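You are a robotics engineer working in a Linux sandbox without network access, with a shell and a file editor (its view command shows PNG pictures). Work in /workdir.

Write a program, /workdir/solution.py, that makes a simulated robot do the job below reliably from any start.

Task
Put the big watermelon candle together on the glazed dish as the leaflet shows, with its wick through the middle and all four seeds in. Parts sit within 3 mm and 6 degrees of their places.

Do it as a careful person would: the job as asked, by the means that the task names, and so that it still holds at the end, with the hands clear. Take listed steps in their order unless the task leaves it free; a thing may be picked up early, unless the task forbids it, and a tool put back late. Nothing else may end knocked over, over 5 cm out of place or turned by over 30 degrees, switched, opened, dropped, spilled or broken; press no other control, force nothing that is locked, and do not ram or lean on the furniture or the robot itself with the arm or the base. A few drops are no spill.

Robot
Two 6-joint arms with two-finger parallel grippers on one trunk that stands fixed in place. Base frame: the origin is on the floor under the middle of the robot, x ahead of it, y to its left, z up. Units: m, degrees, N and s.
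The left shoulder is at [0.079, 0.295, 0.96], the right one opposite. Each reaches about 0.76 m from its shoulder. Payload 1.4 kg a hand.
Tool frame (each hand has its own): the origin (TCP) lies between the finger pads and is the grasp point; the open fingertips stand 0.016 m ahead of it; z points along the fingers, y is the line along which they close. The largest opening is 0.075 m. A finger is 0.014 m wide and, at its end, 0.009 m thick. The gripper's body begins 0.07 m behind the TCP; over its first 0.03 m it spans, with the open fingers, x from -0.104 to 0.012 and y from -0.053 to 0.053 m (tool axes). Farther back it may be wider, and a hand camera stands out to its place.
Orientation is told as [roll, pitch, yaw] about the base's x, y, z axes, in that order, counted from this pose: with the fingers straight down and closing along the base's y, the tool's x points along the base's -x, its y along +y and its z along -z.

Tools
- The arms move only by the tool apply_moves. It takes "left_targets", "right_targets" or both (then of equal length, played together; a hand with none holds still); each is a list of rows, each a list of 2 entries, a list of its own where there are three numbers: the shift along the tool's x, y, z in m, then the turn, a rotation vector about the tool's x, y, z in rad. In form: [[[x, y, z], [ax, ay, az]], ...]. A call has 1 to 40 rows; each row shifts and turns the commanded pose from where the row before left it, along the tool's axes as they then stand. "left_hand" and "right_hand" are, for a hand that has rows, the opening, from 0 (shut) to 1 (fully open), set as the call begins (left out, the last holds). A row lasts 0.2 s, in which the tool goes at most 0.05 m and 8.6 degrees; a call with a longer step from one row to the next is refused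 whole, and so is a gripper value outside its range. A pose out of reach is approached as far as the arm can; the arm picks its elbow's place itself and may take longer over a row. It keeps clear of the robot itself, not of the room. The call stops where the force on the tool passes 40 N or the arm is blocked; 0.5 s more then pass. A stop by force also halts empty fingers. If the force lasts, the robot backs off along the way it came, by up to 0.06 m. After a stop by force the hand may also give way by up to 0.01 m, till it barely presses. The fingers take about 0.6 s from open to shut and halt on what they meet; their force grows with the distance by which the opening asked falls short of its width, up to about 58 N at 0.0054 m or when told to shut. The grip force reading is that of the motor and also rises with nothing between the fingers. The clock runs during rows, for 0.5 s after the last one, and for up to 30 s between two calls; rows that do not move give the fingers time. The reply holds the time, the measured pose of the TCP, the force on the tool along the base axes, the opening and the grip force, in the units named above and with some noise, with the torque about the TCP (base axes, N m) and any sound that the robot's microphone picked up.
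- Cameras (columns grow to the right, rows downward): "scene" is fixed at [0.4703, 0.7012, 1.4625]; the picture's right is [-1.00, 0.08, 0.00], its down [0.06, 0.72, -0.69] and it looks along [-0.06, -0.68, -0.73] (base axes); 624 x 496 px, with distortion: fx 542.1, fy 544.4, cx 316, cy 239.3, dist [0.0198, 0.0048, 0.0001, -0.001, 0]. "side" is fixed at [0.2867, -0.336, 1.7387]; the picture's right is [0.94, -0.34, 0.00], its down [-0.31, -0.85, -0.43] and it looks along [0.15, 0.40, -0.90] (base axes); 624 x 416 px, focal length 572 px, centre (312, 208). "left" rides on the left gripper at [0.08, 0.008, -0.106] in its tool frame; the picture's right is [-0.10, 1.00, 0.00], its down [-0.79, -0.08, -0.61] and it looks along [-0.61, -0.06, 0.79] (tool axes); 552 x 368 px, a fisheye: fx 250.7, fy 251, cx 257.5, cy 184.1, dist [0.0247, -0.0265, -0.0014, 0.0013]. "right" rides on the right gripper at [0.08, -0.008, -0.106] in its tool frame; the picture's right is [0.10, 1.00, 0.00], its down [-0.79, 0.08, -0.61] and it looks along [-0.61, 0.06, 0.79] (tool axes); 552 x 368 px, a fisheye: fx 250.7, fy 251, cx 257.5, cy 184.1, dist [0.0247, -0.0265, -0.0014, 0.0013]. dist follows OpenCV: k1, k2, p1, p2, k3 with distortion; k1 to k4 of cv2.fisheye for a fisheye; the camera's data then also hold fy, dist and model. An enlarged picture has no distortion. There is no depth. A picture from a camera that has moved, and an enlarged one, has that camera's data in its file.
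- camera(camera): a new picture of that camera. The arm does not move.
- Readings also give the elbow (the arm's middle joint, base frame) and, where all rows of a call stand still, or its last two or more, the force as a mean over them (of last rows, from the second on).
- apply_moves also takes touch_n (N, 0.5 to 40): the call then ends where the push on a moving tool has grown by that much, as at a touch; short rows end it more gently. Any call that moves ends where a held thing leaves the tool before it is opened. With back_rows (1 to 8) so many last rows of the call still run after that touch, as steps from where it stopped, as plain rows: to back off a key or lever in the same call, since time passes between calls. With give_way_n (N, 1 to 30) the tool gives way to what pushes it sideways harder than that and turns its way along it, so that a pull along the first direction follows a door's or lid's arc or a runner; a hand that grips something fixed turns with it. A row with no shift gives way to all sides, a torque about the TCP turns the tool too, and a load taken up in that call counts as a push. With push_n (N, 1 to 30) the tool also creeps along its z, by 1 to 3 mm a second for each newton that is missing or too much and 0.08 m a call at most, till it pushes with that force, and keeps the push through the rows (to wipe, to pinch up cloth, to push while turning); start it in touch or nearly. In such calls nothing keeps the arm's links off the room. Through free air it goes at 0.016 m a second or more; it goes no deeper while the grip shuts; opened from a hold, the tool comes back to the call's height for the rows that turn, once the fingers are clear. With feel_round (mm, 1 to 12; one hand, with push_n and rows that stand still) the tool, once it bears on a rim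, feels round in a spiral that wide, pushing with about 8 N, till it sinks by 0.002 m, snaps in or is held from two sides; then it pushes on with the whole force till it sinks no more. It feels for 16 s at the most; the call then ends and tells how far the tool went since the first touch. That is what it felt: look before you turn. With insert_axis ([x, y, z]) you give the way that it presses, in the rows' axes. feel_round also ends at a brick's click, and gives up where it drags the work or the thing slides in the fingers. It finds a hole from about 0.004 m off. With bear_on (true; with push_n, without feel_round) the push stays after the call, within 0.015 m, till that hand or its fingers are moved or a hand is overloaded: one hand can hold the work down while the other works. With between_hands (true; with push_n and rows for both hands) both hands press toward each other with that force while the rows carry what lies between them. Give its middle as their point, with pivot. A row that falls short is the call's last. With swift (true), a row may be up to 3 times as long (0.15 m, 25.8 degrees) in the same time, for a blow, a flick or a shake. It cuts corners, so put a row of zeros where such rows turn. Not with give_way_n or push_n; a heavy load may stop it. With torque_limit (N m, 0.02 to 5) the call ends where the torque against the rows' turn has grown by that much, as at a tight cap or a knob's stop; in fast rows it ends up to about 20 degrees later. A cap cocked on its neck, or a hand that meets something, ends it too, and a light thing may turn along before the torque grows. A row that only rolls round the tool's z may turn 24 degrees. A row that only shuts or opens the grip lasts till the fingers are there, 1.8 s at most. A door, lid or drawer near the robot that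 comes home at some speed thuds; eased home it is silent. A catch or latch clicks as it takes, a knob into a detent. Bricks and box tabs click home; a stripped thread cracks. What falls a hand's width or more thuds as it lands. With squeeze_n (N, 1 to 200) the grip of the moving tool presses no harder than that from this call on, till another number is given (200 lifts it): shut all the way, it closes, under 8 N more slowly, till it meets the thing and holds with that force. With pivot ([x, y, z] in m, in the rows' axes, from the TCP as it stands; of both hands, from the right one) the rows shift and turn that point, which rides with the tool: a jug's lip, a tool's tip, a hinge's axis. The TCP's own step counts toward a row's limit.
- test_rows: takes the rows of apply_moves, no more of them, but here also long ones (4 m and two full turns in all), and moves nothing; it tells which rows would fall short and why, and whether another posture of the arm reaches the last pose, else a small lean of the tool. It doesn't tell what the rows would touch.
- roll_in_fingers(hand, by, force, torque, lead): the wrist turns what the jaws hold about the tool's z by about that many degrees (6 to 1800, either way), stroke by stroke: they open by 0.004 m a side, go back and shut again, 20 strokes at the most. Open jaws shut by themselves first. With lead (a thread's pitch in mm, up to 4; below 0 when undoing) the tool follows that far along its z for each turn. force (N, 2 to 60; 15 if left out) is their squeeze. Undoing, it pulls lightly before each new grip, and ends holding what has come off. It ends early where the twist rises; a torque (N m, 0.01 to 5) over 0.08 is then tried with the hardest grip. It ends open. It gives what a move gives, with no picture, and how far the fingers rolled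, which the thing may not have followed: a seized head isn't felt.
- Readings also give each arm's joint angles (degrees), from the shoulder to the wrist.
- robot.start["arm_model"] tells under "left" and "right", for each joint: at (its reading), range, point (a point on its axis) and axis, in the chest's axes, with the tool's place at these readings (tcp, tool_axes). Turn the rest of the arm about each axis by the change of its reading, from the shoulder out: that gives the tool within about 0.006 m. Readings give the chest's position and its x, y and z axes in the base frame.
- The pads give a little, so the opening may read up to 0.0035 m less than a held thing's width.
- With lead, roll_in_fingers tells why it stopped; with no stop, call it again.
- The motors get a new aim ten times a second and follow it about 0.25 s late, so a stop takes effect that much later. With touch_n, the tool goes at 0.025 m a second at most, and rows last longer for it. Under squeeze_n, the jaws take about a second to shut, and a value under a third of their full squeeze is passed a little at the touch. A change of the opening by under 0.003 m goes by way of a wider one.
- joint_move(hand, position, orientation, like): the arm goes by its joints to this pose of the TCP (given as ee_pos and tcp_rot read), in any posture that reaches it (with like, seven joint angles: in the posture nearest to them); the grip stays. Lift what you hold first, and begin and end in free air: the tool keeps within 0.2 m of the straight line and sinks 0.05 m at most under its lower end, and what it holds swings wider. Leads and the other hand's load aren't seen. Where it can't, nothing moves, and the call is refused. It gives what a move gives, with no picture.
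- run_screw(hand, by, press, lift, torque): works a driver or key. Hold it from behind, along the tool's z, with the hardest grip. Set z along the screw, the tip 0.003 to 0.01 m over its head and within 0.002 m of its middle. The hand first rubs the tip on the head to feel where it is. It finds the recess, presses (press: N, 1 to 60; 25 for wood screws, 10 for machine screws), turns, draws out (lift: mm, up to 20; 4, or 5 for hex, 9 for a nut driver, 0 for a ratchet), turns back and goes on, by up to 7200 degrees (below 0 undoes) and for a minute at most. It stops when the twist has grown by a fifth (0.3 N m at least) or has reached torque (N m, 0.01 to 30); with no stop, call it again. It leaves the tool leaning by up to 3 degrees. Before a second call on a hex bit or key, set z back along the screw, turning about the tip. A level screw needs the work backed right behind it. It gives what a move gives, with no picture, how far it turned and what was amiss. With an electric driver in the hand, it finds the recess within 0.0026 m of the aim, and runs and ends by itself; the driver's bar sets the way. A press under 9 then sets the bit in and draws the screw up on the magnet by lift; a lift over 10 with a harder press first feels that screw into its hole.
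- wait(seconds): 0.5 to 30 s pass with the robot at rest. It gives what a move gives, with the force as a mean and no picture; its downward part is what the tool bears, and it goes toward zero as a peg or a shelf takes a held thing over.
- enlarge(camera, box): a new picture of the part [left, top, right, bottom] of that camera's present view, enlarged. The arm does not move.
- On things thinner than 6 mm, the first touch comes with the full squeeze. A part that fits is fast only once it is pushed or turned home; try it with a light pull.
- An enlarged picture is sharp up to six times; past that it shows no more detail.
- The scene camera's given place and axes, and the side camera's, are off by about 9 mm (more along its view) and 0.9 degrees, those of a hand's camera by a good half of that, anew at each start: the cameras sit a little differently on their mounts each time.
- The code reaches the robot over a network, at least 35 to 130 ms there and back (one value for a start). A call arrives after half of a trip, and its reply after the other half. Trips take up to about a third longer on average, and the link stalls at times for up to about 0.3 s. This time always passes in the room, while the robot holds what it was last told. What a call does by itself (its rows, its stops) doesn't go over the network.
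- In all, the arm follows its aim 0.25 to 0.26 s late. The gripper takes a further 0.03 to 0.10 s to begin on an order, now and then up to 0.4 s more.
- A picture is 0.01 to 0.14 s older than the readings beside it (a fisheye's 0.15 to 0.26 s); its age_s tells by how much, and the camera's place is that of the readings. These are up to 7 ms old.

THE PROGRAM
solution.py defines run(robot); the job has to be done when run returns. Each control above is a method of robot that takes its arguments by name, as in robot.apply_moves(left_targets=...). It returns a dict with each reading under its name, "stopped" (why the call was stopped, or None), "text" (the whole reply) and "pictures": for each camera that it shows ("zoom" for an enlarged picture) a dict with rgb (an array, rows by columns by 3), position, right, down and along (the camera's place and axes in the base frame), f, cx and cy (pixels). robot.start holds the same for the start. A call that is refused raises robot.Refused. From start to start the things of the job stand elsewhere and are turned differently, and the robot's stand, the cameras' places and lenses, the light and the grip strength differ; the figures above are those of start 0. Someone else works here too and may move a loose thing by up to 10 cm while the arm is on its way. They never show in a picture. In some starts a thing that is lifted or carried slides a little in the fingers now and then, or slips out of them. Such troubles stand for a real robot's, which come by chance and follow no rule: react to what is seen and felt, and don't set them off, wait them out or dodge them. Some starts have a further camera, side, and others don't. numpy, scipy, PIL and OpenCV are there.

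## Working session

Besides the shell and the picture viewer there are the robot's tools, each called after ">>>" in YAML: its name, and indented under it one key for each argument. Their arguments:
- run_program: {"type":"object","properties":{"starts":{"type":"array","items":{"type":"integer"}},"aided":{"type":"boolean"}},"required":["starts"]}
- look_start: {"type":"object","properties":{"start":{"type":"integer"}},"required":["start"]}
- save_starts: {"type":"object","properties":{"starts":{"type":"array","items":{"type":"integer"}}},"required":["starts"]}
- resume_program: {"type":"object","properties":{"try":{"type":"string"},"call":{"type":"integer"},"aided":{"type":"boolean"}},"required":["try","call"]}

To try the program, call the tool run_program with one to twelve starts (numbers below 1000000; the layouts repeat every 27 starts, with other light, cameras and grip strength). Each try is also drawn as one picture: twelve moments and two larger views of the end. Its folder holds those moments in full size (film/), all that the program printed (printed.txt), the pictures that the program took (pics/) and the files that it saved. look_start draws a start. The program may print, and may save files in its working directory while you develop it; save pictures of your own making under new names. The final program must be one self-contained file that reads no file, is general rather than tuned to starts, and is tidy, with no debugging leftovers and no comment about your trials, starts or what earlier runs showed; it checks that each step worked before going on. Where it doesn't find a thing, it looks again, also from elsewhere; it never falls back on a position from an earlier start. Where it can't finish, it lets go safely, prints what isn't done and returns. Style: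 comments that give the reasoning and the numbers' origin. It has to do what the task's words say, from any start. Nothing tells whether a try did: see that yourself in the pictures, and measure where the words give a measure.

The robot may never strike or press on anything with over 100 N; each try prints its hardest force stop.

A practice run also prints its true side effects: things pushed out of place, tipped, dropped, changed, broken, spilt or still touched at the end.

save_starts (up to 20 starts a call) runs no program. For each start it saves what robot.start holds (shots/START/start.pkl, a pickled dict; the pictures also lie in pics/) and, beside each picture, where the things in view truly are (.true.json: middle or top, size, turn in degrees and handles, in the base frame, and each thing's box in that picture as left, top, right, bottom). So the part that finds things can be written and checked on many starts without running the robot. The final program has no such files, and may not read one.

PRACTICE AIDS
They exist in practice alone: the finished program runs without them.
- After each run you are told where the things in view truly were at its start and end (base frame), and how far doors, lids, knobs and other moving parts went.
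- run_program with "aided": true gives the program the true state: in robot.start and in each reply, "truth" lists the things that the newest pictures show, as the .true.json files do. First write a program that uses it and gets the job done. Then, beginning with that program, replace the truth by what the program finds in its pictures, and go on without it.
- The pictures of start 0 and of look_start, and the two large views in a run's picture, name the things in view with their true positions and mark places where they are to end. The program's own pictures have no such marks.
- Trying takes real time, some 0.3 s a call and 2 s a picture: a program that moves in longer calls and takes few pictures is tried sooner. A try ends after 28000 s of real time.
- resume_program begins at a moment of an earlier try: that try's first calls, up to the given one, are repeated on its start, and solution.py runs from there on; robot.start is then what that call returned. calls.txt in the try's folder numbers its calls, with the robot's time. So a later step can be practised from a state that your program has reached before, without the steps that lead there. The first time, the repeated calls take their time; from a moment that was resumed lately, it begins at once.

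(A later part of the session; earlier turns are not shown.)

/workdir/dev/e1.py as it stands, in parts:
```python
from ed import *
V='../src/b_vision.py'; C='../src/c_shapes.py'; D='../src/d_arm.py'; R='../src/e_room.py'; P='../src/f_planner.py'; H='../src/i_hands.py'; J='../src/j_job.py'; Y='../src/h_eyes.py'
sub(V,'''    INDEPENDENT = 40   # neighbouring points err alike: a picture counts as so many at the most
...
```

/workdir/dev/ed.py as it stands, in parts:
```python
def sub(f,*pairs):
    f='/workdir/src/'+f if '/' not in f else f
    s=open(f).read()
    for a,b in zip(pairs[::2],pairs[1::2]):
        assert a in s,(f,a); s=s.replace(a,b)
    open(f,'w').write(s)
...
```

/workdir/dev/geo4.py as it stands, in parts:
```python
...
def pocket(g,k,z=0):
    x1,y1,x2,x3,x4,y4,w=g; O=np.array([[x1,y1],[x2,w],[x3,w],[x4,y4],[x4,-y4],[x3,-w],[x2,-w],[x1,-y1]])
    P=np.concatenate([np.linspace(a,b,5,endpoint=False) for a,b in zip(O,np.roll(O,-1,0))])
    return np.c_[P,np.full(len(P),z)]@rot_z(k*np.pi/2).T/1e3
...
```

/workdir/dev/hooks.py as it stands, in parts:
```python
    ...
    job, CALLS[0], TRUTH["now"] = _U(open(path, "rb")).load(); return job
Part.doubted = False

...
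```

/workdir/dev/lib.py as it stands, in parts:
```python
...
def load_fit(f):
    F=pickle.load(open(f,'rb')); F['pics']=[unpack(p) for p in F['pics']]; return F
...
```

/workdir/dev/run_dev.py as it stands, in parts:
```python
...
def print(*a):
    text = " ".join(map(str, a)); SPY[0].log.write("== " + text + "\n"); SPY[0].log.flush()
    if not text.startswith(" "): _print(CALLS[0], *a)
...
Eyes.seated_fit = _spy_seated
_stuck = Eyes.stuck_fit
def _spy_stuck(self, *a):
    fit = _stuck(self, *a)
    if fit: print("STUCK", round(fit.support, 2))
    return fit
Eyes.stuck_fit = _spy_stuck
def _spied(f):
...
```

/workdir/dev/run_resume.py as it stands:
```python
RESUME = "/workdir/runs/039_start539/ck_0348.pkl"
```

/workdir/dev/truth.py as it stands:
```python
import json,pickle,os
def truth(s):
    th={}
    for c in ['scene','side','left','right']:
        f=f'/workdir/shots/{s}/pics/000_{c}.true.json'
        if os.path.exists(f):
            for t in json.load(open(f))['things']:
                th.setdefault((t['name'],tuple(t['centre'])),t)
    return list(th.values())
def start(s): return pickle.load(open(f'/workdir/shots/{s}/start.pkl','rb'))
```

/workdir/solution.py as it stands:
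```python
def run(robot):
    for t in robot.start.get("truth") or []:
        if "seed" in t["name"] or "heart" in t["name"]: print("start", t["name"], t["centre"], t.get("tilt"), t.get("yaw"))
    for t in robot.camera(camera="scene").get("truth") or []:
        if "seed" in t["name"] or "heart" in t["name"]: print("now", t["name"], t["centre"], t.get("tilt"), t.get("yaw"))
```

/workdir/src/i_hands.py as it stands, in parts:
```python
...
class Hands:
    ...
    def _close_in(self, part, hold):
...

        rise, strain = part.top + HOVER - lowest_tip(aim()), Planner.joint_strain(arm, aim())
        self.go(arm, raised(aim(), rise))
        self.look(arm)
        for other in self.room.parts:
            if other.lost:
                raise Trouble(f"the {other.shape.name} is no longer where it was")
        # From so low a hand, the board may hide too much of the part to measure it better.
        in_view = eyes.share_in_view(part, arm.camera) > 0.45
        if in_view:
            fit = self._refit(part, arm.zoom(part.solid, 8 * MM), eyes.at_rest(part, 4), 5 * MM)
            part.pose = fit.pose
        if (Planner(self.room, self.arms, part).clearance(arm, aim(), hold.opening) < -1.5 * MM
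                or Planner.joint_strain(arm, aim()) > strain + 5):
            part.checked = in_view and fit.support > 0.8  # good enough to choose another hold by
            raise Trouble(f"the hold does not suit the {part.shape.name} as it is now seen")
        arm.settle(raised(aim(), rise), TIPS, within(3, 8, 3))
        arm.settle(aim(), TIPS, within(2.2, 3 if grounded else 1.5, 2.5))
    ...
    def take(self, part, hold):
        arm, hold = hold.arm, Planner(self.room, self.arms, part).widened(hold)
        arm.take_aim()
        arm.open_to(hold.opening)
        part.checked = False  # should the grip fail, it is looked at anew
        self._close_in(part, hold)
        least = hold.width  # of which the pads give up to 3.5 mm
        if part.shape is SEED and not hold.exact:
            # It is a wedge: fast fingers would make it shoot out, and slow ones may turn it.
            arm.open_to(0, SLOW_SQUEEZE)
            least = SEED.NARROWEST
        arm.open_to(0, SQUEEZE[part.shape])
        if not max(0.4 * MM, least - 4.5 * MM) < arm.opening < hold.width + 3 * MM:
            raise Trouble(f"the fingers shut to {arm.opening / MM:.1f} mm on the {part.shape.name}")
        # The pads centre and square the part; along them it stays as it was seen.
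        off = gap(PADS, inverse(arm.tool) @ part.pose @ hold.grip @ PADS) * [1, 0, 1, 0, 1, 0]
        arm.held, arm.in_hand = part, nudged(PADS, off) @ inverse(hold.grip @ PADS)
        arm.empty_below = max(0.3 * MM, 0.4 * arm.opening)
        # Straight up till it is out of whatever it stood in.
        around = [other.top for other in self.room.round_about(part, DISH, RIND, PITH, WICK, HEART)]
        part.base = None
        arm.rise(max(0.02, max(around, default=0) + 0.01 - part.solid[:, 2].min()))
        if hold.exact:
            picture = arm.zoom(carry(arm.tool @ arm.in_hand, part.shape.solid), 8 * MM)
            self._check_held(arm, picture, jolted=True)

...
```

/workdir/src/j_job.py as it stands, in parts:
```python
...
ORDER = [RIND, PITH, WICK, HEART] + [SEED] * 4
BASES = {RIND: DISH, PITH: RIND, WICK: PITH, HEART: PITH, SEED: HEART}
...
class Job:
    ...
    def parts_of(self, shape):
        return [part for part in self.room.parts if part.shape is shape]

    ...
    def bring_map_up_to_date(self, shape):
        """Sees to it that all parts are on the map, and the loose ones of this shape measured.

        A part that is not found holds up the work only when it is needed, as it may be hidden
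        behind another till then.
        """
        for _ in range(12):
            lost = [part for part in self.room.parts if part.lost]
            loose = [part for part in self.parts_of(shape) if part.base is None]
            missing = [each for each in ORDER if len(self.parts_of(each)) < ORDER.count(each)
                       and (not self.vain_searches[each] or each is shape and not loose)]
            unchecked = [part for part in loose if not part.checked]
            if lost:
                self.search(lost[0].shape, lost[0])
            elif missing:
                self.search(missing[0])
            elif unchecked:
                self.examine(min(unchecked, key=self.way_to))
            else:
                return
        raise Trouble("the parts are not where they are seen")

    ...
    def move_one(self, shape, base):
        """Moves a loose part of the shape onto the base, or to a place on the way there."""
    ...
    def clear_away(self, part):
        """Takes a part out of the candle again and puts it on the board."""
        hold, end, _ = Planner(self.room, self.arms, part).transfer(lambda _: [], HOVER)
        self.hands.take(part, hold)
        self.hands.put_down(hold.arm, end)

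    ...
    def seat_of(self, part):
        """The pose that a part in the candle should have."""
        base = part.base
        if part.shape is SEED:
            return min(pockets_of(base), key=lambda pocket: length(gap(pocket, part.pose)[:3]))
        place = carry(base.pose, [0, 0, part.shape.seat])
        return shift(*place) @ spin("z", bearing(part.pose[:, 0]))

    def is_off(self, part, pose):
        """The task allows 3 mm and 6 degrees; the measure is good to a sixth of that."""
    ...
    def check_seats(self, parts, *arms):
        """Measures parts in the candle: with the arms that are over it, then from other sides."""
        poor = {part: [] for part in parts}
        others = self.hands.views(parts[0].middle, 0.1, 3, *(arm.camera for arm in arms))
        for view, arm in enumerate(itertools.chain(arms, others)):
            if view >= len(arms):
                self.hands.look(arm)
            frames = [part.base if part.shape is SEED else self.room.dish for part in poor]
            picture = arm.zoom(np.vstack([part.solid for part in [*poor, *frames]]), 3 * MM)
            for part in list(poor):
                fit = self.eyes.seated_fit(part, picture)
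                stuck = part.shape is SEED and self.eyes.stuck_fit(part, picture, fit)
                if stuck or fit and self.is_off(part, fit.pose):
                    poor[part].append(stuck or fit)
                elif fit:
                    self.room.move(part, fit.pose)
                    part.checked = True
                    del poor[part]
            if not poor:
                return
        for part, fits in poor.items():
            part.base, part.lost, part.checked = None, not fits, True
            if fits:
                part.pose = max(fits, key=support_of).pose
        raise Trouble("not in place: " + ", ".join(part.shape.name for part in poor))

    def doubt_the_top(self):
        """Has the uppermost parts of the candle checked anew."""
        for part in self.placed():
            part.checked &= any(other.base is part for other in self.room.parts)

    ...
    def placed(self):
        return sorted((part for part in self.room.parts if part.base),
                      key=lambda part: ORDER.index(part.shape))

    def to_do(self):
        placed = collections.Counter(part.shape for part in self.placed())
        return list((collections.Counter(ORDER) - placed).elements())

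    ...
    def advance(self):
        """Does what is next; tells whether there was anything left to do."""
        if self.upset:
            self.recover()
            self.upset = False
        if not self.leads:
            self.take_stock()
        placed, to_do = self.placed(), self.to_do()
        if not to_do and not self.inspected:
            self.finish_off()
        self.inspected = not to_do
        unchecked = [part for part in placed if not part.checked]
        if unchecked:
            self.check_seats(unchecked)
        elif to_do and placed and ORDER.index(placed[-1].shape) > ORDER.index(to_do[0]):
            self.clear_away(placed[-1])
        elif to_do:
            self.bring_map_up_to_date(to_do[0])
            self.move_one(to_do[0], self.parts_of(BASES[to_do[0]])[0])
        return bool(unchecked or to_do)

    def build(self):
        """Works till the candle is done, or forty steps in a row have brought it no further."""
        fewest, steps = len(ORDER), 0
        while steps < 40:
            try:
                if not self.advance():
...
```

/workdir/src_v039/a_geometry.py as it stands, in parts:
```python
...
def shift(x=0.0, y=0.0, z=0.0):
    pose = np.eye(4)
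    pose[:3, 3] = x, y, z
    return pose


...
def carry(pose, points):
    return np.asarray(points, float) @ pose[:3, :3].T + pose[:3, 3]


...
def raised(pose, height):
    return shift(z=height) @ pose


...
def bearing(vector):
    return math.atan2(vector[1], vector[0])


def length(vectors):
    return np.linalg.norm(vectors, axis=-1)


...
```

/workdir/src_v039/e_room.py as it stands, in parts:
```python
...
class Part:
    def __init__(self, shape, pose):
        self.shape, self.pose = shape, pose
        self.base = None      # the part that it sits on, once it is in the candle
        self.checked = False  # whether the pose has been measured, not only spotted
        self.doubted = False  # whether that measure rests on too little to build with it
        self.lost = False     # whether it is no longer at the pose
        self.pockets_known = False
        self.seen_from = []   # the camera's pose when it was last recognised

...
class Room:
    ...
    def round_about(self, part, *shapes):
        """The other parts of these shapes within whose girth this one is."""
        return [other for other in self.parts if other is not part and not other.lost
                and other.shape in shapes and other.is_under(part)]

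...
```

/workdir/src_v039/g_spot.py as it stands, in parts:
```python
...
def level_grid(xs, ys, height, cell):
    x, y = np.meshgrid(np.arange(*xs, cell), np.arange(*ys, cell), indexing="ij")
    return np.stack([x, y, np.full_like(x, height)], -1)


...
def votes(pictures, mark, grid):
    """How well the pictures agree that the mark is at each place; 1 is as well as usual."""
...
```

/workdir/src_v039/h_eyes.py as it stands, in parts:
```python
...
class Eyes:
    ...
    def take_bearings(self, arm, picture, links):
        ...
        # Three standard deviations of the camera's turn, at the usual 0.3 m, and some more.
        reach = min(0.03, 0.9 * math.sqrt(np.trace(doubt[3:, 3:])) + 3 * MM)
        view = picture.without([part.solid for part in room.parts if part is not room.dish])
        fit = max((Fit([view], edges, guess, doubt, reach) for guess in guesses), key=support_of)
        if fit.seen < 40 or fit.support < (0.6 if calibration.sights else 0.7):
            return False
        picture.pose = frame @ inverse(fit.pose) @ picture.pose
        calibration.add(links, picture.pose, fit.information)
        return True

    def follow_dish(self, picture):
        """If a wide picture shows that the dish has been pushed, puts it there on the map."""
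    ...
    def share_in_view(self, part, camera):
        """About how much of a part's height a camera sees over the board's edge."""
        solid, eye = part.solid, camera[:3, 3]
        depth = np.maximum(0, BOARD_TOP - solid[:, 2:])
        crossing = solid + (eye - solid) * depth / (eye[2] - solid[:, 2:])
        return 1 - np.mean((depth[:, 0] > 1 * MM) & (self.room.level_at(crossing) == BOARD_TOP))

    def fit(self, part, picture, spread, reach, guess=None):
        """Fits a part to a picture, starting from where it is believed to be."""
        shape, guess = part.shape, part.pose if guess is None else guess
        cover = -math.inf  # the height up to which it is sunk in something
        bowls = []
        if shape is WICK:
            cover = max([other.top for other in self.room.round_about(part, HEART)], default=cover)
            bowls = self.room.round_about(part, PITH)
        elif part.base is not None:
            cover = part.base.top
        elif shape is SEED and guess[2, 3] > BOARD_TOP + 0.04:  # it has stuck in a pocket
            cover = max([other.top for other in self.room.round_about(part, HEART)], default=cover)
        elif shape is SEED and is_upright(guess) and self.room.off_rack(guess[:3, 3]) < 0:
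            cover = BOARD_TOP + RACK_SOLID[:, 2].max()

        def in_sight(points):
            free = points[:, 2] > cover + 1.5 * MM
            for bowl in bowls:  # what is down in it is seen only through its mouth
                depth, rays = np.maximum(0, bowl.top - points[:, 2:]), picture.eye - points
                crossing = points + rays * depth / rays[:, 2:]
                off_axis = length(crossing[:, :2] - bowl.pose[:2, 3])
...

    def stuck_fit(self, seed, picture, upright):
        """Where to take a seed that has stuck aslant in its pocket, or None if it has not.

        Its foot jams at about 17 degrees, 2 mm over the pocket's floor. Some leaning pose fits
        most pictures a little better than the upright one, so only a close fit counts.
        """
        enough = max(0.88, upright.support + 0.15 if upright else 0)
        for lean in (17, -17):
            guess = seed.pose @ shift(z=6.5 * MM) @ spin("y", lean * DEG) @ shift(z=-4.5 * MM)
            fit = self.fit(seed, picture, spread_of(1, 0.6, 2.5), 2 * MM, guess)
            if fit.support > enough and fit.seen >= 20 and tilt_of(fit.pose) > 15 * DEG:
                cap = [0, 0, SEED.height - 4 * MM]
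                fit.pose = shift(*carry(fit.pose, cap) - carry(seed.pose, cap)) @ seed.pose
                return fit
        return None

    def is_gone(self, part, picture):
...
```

View /tmp/m.png

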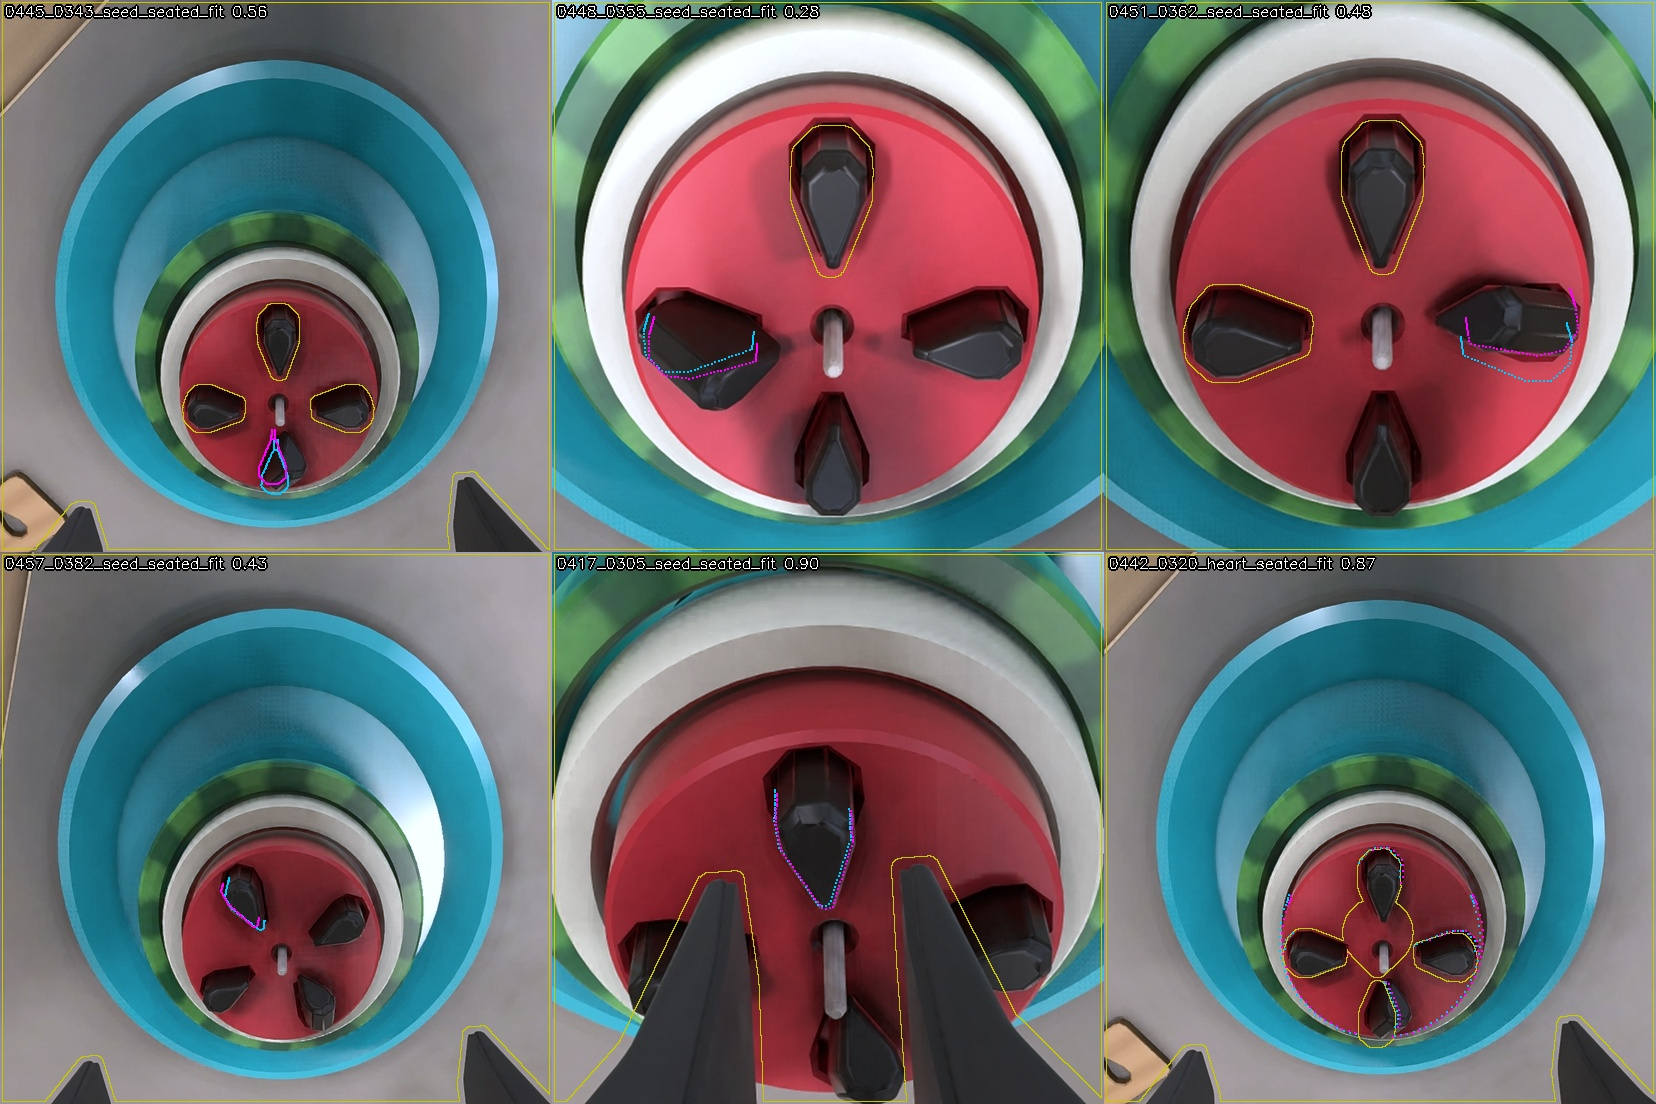

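```bash
cd /workdir/runs; ls -d 0*_start* | wc -l; grep -H -E "DROP|slipped" 0*/printed.txt | cut -c1-220; echo; grep -H -E "STUCK|not in place" 0[23]*/printed.txt | cut -c1-160; echo; grep -H -E "GIVE UP|EXC" 0[23]*/printed.txt | cut -c1-200
```

```text
128
019_start4/printed.txt:66 the rind slipped out of the fingers
019_start4/printed.txt:96 the rind slipped out of the fingers
023_start5/printed.txt:160 the heart slipped out of the fingers
023_start6/printed.txt:158 the heart slipped out of the fingers
031_start7/printed.txt:377 DROP seed from dish [192.4  76.4  77.7] in _land<_spy_land<glide<_travel<go
031_start7/printed.txt:377 the seed slipped out of the fingers
032_start41/printed.txt:150 DROP heart from dish [ -51.8 -376.6  101.3] in _land<_spy_land<glide<_travel<go
032_start41/printed.txt:150 the heart slipped out of the fingers
032_start52/printed.txt:66 DROP rind from dish [107.6 132.9  49.5] in _land<_spy_land<glide<_travel<go
032_start52/printed.txt:66 the rind slipped out of the fingers
033_start55/printed.txt:143 DROP heart from dish [147.2 -77.8  20.2] in _land<_spy_land<step<rise<take
033_start55/printed.txt:143 the heart slipped out of the fingers
034_start28/printed.txt:64 DROP rind from dish [124.9 254.7  46.7] in _land<_spy_land<glide<_travel<go
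034_start28/printed.txt:64 the rind slipped out of the fingers
034_start28/printed.txt:126 DROP pith from dish [-35.8 157.5  34.5] in _land<_spy_land<glide<_travel<go
034_start28/printed.txt:126 the pith slipped out of the fingers
034_start70/printed.txt:148 DROP heart from dish [-22.  -33.2  99.9] in _land<_spy_land<glide<_travel<go
034_start70/printed.txt:148 the heart slipped out of the fingers
035_start103/printed.txt:430 DROP seed from dish [  56.7 -164.9  104.4] in _land<_spy_land<glide<_travel<go
035_start103/printed.txt:430 the seed slipped out of the fingers
035_start103/printed.txt:461 DROP seed from dish [  73.8 -150.1   13.6] in _land<_spy_land<step<rise<take
035_start103/printed.txt:461 the seed slipped out of the fingers
036_start103/printed.txt:489 DROP seed from dish [-44.9 193.7  13.9] in _land<_spy_land<step<rise<take
036_start103/printed.txt:489 the seed slipped out of the fingers
037_start103/printed.txt:516 DROP seed from dish [-73.6 200.5  84.6] in _land<_spy_land<glide<_travel<go
037_start103/printed.txt:516 the seed slipped out of the fingers
037_start103/printed.txt:585 DROP seed from dish [ -68.6 -224.8   30.2] in _land<_spy_land<glide<_travel<go
037_start103/printed.txt:585 the seed slipped out of the fingers
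037_start103/printed.txt:619 DROP seed from dish [ -63.1 -229.9   28.5] in _land<_spy_land<glide<_travel<go
037_start103/printed.txt:619 the seed slipped out of the fingers

026_start2/printed.txt:228 not in place: rind
028_start22/printed.txt:290 not in place: seed
033_start70/printed.txt:773 not in place: seed
034_start28/printed.txt:291 not in place: seed
039_start248/printed.txt:375 STUCK 0.91
039_start304/printed.txt:377 STUCK 0.98
039_start304/printed.txt:384 not in place: seed

022_start1/printed.txt:348 EXC Trouble('the seed could not be put in') at call 348 build:2130<run:2236<run:2193
022_start24/printed.txt:576 EXC Trouble('the seed could not be put in') at call 576 build:2130<run:2236<run:2193
022_start3/printed.txt:415 EXC Trouble('the seed could not be put in') at call 415 build:2130<run:2236<run:2193
022_start4/printed.txt:412 EXC Trouble('the seed could not be put in') at call 412 build:2130<run:2236<run:2193
022_start5/printed.txt:287 EXC Trouble('the seed could not be put in') at call 287 build:2130<run:2236<run:2193
022_start6/printed.txt:359 EXC Trouble('the seed could not be put in') at call 359 build:2130<run:2236<run:2193
024_start22/printed.txt:804 EXC Trouble('the wick could not be put in') at call 804 build:2247<run:2360<run:2317
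024_start26/printed.txt:1244 EXC Trouble('the seed could not be put in') at call 1244 build:2247<run:2360<run:2317
025_start22/printed.txt:361 GIVE UP the steps keep failing
026_start2/printed.txt:398 GIVE UP the rind is not to be found
028_start22/printed.txt:729 GIVE UP the steps keep failing
029_start2/printed.txt:EXC NameError("name 'JOB' is not defined") at call 207 run:2662<run:2629
033_start70/printed.txt:1087 GIVE UP the seed is not to be found
034_start103/printed.txt:967 GIVE UP the seed is not to be found
036_start103/printed.txt:541 EXC ValueError('math domain error') at call 541 _lying:2778<run:2758<run:2696
```

```bash
cd /workdir/runs; ls -d 03[3-9]* 04*; for r in 033_start70 034_start28 039_start304 028_start22; do echo "== $r"; cut -c1-250 $r/printed.txt | tail -14; done; cat ../dev/resume.sh ../dev/build.sh
```

```text
033_start55
033_start57
033_start59
033_start60
033_start61
033_start64
033_start65
033_start70
033_start76
033_start78
034_start103
034_start27
034_start28
034_start29
034_start30
034_start37
034_start43
034_start64
034_start70
034_start92
035_start103
036_start103
037_start103
038_start103
039_start220
039_start248
039_start276
039_start304
039_start332
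039_start360
039_start392
039_start420
039_start454
039_start482
039_start511
039_start539
040_start539
041_start539
== 033_start70
472 the seed is not where it was seen
497 the seed is not where it was seen
515 the fingers have no room round the seed as it is now seen
538 the seed is not where it was seen
562 the seed is not where it was seen
586 the seed is not where it was seen
611 the seed is not where it was seen
638 the seed is not where it was seen
662 the seed is not where it was seen
685 the seed is not where it was seen
773 not in place: seed
1087 GIVE UP the seed is not to be found
1089 left: ['seed']
1090 TRUE rind 1.4 z0 t0 | pith 2.2 z0 t0 | wick 2.2 z0 t0 | heart 2.2 z0 t0 | seed 1.6 z3 t83 y178 | seed 2.1 z0 t0 y0 | seed 2.8 z0 t0 y1 | seed 2.0 z0 t0 y0
== 034_start28
64 DROP rind from dish [124.9 254.7  46.7] in _land<_spy_land<glide<_travel<go
64 the rind slipped out of the fingers
126 DROP pith from dish [-35.8 157.5  34.5] in _land<_spy_land<glide<_travel<go
126 the pith slipped out of the fingers
291 not in place: seed
428 left: []
429 TRUE rind 2.2 z0 t0 | pith 1.0 z0 t0 | wick 1.0 z0 t0 | heart 1.0 z0 t0 | seed 0.2 z0 t0 y1 | seed 1.2 z0 t0 y0 | seed 0.9 z0 t0 y1 | seed 0.8 z0 t0 y1
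== 039_start304
297 the seed is not where it was seen
377 STUCK 0.98
384 not in place: seed
455 left: []
== 028_start22
290 not in place: seed
402 the seed is not where it was seen
419 the seed is not where it was seen
440 the fingers shut to 0.1 mm on the seed
462 the fingers shut to 0.0 mm on the seed
481 the fingers shut to 0.1 mm on the seed
525 the seed is not where it was seen
542 the seed is not where it was seen
562 the fingers shut to 0.1 mm on the seed
605 the seed is not where it was seen
729 GIVE UP the steps keep failing
731 left: ['seed', 'seed']
# resume.sh run call [extra]
printf 'RESUME = "/workdir/runs/%s/ck_%04d.pkl"\n' $1 $2 > /workdir/dev/run_resume.py
[ -n "$3" ] && cat /workdir/dev/$3 >> /workdir/dev/run_resume.py
cd /workdir; sh dev/build.sh run_dev.py run_resume.py
#!/bin/sh
# build.sh [run_dev.py [extra.py]]: solution.py from the modules, with the hooks if a run file is given
cd /workdir
if [ -n "$1" ]; then cat src/[a-y]_*.py dev/hooks.py dev/$1 ${2:+dev/$2} > solution.py; else cat src/*.py > solution.py; fi
python3 -m py_compile solution.py && wc -l solution.py
```

```bash
cd /workdir; ls runs/033_start70 | grep -E "fit_07[67].*seed" | head -20; cat > /tmp/t3.py <<'EOF'
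import sys; sys.path.insert(0,'/workdir/dev')
exec(open('/workdir/dev/lib.py').read())
def darkest(pics,pose,reach):
    shifts = level_grid((-0.03, 0.03), (-0.03, 0.03), 0, 1 * MM)
    grid = shifts + carry(pose, SEED.middle)
    score = votes(pics, MARKS[SEED][0], grid)
    s=score-10*length(shifts); s[length(shifts)>reach]=-9
    return shifts.reshape(-1,3)[s.argmax()], score.ravel()[s.argmax()]
for run,names in (('040_start539',['0445_0343','0448_0355','0451_0362']),('033_start70',None)):
    fs=[glob.glob(f'runs/{run}/fit_{n}*pkl')[0] for n in names] if names else sorted(glob.glob(f'runs/{run}/fit_07[67]*seed_seated*pkl')+glob.glob(f'runs/{run}/fit_07[67]*seed_check*pkl'))
    Fs=[load_fit(f) for f in fs]
    if not Fs: continue
    g=Fs[0]['guess']; T=Fs[0]['truth']
    heart=[t for t in T if 'heart' in t['name']][0]
    print(run,[f[-30:] for f in fs])
    for t in T:
        if 'seed' in t['name']: print('  true',(np.array(t['centre'])-heart['centre'])*1000,t['tilt'],t['yaw'])
    print(' guess',g[:3,3]*1000,bearing(g[:,0])/DEG)
    for F in Fs: print('  one',darkest(F['pics'],raised(g,2*MM),.01)[0]*1000,darkest(F['pics'],raised(g,2*MM),.01)[1])
    d,s=darkest([F['pics'][0] for F in Fs],raised(g,2*MM),.01); print('  all',d*1000,s)
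EOF
python3 /tmp/t3.py
```

```text
fit_0762_11493_seed_seated_fit.jpg
fit_0762_11493_seed_seated_fit.pkl
fit_0767_11498_seed_seated_fit.jpg
fit_0767_11498_seed_seated_fit.pkl
fit_0770_11503_seed_seated_fit.jpg
fit_0770_11503_seed_seated_fit.pkl
fit_0773_11508_seed_seated_fit.jpg
fit_0773_11508_seed_seated_fit.pkl
fit_0779_11516_seed_seated_fit.jpg
fit_0779_11516_seed_seated_fit.pkl
fit_0779_11519_seed_seated_fit.jpg
fit_0779_11519_seed_seated_fit.pkl
fit_0779_11522_seed_seated_fit.jpg
fit_0779_11522_seed_seated_fit.pkl
040_start539 ['_0445_0343_seed_seated_fit.pkl', '_0448_0355_seed_seated_fit.pkl', '_0451_0362_seed_seated_fit.pkl']
  true [-14.  11.  28.] 0 146.0
  true [10. 15. 28.] 0 54.0
  true [15. -8. 30.] 48 -16.0
  true [-10. -14.  28.] 0 -125.0
 guess [433.03 127.14 808.91] 143.6713008286706
  one [0. 1. 0.] 1.115535188237697
  one [0. 0. 0.] 1.170047590662064
  one [1. 3. 0.] 1.1703187747546273
  all [1. 3. 0.] 1.2179957378552755
033_start70 ['0762_11493_seed_seated_fit.pkl', '0767_11498_seed_seated_fit.pkl', '0770_11503_seed_seated_fit.pkl', '0773_11508_seed_seated_fit.pkl', '0779_11516_seed_seated_fit.pkl', '0779_11519_seed_seated_fit.pkl', '0779_11522_seed_seated_fit.pkl']
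  true [13. 12. 31.] 83 -141.0
  true [-14. -12.  28.] 0 -139.0
  true [-12.  13.  28.] 0 132.0
  true [ 12. -13.  28.] 0 -49.0
 guess [384.61  96.48 808.98] -138.62148317790394
  one [-1.  0.  0.] 1.0374204516824486
  one [2. 0. 0.] 1.0329104383282701
  one [0. 0. 0.] 1.0044162072775789
  one [-3. -2.  0.] 0.8255895842796256
  one [-1. -2.  0.] 1.0017910800661662
  one [-1. -2.  0.] 1.0015743758631048
  one [-1. -2.  0.] 1.0016542713555623
  all [-2. -1.  0.] 1.0712679545011008
```

```bash
cd /workdir; cp -r src src_v041; cat dev/ed.py; cat > /tmp/e.py <<'EOF'
import sys; sys.path.insert(0,'/workdir/dev')
from ed import *
sub('src/e_room.py','''        self.lost = False     # whether it is no longer at the pose
''','''        self.lost = False     # whether it is no longer at the pose
        self.astray = False   # whether it lies in its pocket in some way that was not made out
''')
sub('src/h_eyes.py','''        elif shape is SEED and guess[2, 3] > BOARD_TOP + 0.04:  # it has stuck in a pocket
            cover = max([other.top for other in self.room.round_about(part, HEART)], default=cover)
''','',
'''    def stuck_fit(self, seed, picture, upright):
        """Where to take a seed that has stuck aslant in its pocket, or None if it has not.
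''','''    def is_stuck(self, seed, picture, upright):
        """Whether a seed, for which there is this upright fit, has stuck aslant in its pocket.
''','''        enough = max(0.88, upright.support + 0.15 if upright else 0)
''','''        enough = max(0.88, upright.support + 0.15)
''','''                cap = [0, 0, SEED.height - 4 * MM]
                fit.pose = shift(*carry(fit.pose, cap) - carry(seed.pose, cap)) @ seed.pose
                return fit
        return None
''','''                return True
        return False
''')
sub('src/i_hands.py','''        in_view = eyes.share_in_view(part, arm.camera) > 0.45
''','''        in_view = eyes.share_in_view(part, arm.camera) > 0.45 and not part.astray
''','''        least = hold.width  # of which the pads give up to 3.5 mm
''','''        if part.astray:  # the fingers may meet it any way round, or not at all
            hold, part.astray = hold._replace(exact=False, width=SEED.height), False
        least = hold.width  # of which the pads give up to 3.5 mm
''')
sub('src/j_job.py','''            unchecked = [part for part in loose if not part.checked]
''','''            unchecked = [part for part in loose if not (part.checked or part.astray)]
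''','''                stuck = part.shape is SEED and self.eyes.stuck_fit(part, picture, fit)
                if stuck or fit and self.is_off(part, fit.pose):
                    poor[part].append(stuck or fit)
                elif fit:
''','''                if not fit or part.shape is SEED and self.eyes.is_stuck(part, picture, fit):
                    continue
                if self.is_off(part, fit.pose):
                    poor[part].append(fit)
                else:
''','''            part.base, part.lost, part.checked = None, not fits, True
            if fits:
                part.pose = max(fits, key=support_of).pose
''','''            if part.shape is SEED:  # it will be taken by feel, clear of the heart's top
                part.pose, part.astray = raised(self.seat_of(part), 2 * MM), True
            elif fits:
                part.pose = max(fits, key=support_of).pose
            else:
                part.lost = True
            part.base, part.checked = None, True
''','''        elif to_do and placed and ORDER.index(placed[-1].shape) > ORDER.index(to_do[0]):
            self.clear_away(placed[-1])
        elif to_do:
            self.bring_map_up_to_date(to_do[0])
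            self.move_one(to_do[0], self.parts_of(BASES[to_do[0]])[0])
''','''        elif to_do:
            self.bring_map_up_to_date(to_do[0])
            # What lies badly, or belongs after a part that has since come out, has to go first.
            wrong = [part for part in self.room.parts if part.astray] + [
                part for part in placed[-1:] if ORDER.index(part.shape) > ORDER.index(to_do[0])]
            if wrong:
                self.clear_away(wrong[0])
            else:
                self.move_one(to_do[0], self.parts_of(BASES[to_do[0]])[0])
''')
sub('dev/run_dev.py','''_stuck = Eyes.stuck_fit''','''_stuck = Eyes.is_stuck''','''print("STUCK", round(fit.support, 2))''','''print("STUCK")''','''Eyes.stuck_fit = _spy_stuck''','''Eyes.is_stuck = _spy_stuck''')
sub('dev/hooks.py','Part.doubted = False','Part.doubted = Part.astray = False')
EOF
python3 /tmp/e.py && cat > dev/x_doubt.py <<'EOF'
_restore = restore
def restore(path):
    job = _restore(path); job.doubt_the_top(); return job
EOF
sh dev/resume.sh 039_start539 348 x_doubt.py
```

```text
def sub(f,*pairs):
    f='/workdir/src/'+f if '/' not in f else f
    s=open(f).read()
    for a,b in zip(pairs[::2],pairs[1::2]):
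        assert a in s,(f,a); s=s.replace(a,b)
    open(f,'w').write(s)
def between(f,a,b,new):
    f='/workdir/src/'+f if '/' not in f else f
    s=open(f).read(); i=s.index(a); j=s.index(b,i) if b else len(s); open(f,'w').write(s[:i]+new+s[j:])
2870 solution.py
```

>>> resume_program:
  try: "039_start539"
  call: 348
  aided: true

```text
start 539: the program ran to its end; ended at 1228 s after 154 calls; force stops 0; side effects: none; picture: runs/042_start539/film.png
truly, at the start (base frame, m): wax rind shell middle [0.483, 0.289, 0.761], turned -74.0 degrees; wax pith shell middle [0.373, 0.406, 0.763], turned -163.0 degrees; short wick middle [0.612, 0.096, 0.773], turned 124.0 degrees; wax melon heart middle [0.581, -0.069, 0.766], turned -114.0 degrees; wax seed middle [0.644, 0.09, 0.738], turned 86.0 degrees; wax seed middle [0.459, 0.007, 0.747], turned 94.0 degrees; wax seed middle [0.479, -0.126, 0.747], turned -84.0 degrees; wax seed middle [0.521, -0.196, 0.747], turned 102.0 degrees; glazed candle dish middle [0.435, 0.13, 0.749], turned -90.0 degrees; melon board middle [0.485, 0.13, 0.737], turned -90.0 degrees
truly, at the end (base frame, m): wax rind shell middle [0.435, 0.13, 0.771], turned -1.0 degrees; wax pith shell middle [0.436, 0.131, 0.78], turned -162.0 degrees; short wick middle [0.436, 0.131, 0.796], turned 129.0 degrees; wax melon heart middle [0.435, 0.13, 0.789], turned -79.0 degrees; wax seed middle [0.42, 0.14, 0.817], turned 148.0 degrees; wax seed middle [0.446, 0.146, 0.817], turned 57.0 degrees; wax seed middle [0.451, 0.12, 0.817], turned -33.0 degrees; wax seed middle [0.425, 0.115, 0.817], turned -125.0 degrees; glazed candle dish middle [0.435, 0.13, 0.749], turned -90.0 degrees; melon board middle [0.485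, 0.13, 0.737], turned -90.0 degrees
357 not in place: seed
501 left: []
502 TRUE rind 0.0 z0 t0 | pith 1.4 z0 t0 | wick 1.4 z0 t0 | heart 0.0 z0 t0 | seed 0.3 z0 t0 y2 | seed 1.1 z0 t0 y1 | seed 0.8 z0 t0 y1 | seed 0.3 z0 t0 y-1
```

```bash
cd /workdir; sh dev/build.sh; python3 dev/lint.py; cp -r src src_v042; cat > dev/judge.py <<'EOF'
# judge.py: paste "truly, at the end" lines on stdin
import re,sys,math
import numpy as np
for line in sys.stdin:
    if line.startswith('start'): print(line[:110].rstrip())
    if 'at the end' not in line: continue
    T=[(m[0].strip(),np.array(eval(m[1])),float(m[2])) for m in re.findall(r'([a-z ]+) middle (\[[^\]]*\]), turned (-?[\d.]+)',line)]
    c=[t[1] for t in T if 'dish' in t[0]][0]; hy=[t[2] for t in T if 'heart' in t[0]][0]; out=[]
    for n,p,y in T:
        k=[k for k in ("rind","pith","wick","heart","seed") if k in n]
        if not k: continue
        z=dict(rind=.771,pith=.780,wick=.796,heart=.789,seed=.817)[k[0]]; d=(p-c)[:2]; e=''
        if k[0]=='seed':
            a=round((math.degrees(math.atan2(d[1],d[0]))-hy-45)/90)*90+hy+45
            d=d-.01835*np.array([math.cos(math.radians(a)),math.sin(math.radians(a))]); e=f' y{(y-a+180)%360-180:.0f}'
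        out.append(f'{k[0]} {np.hypot(*d)*1000:.1f} z{(p[2]-z)*1000:.0f}{e}')
    print('   ',' | '.join(out))
EOF
ls runs/042_start539 | grep -v -E "^(fit|ck)_"
```

```text
2739 solution.py
unused []
undefined top self
local finger_edges {'eye'}
local leaflet_edges {'eye'}
local grips {'closing'}
local grips {'closing'}
local lying_tilt {'pose'}
long []
calls.log
calls.txt
film
film.png
fits.log
lands.pkl
pics
printed.txt
solution.py
```

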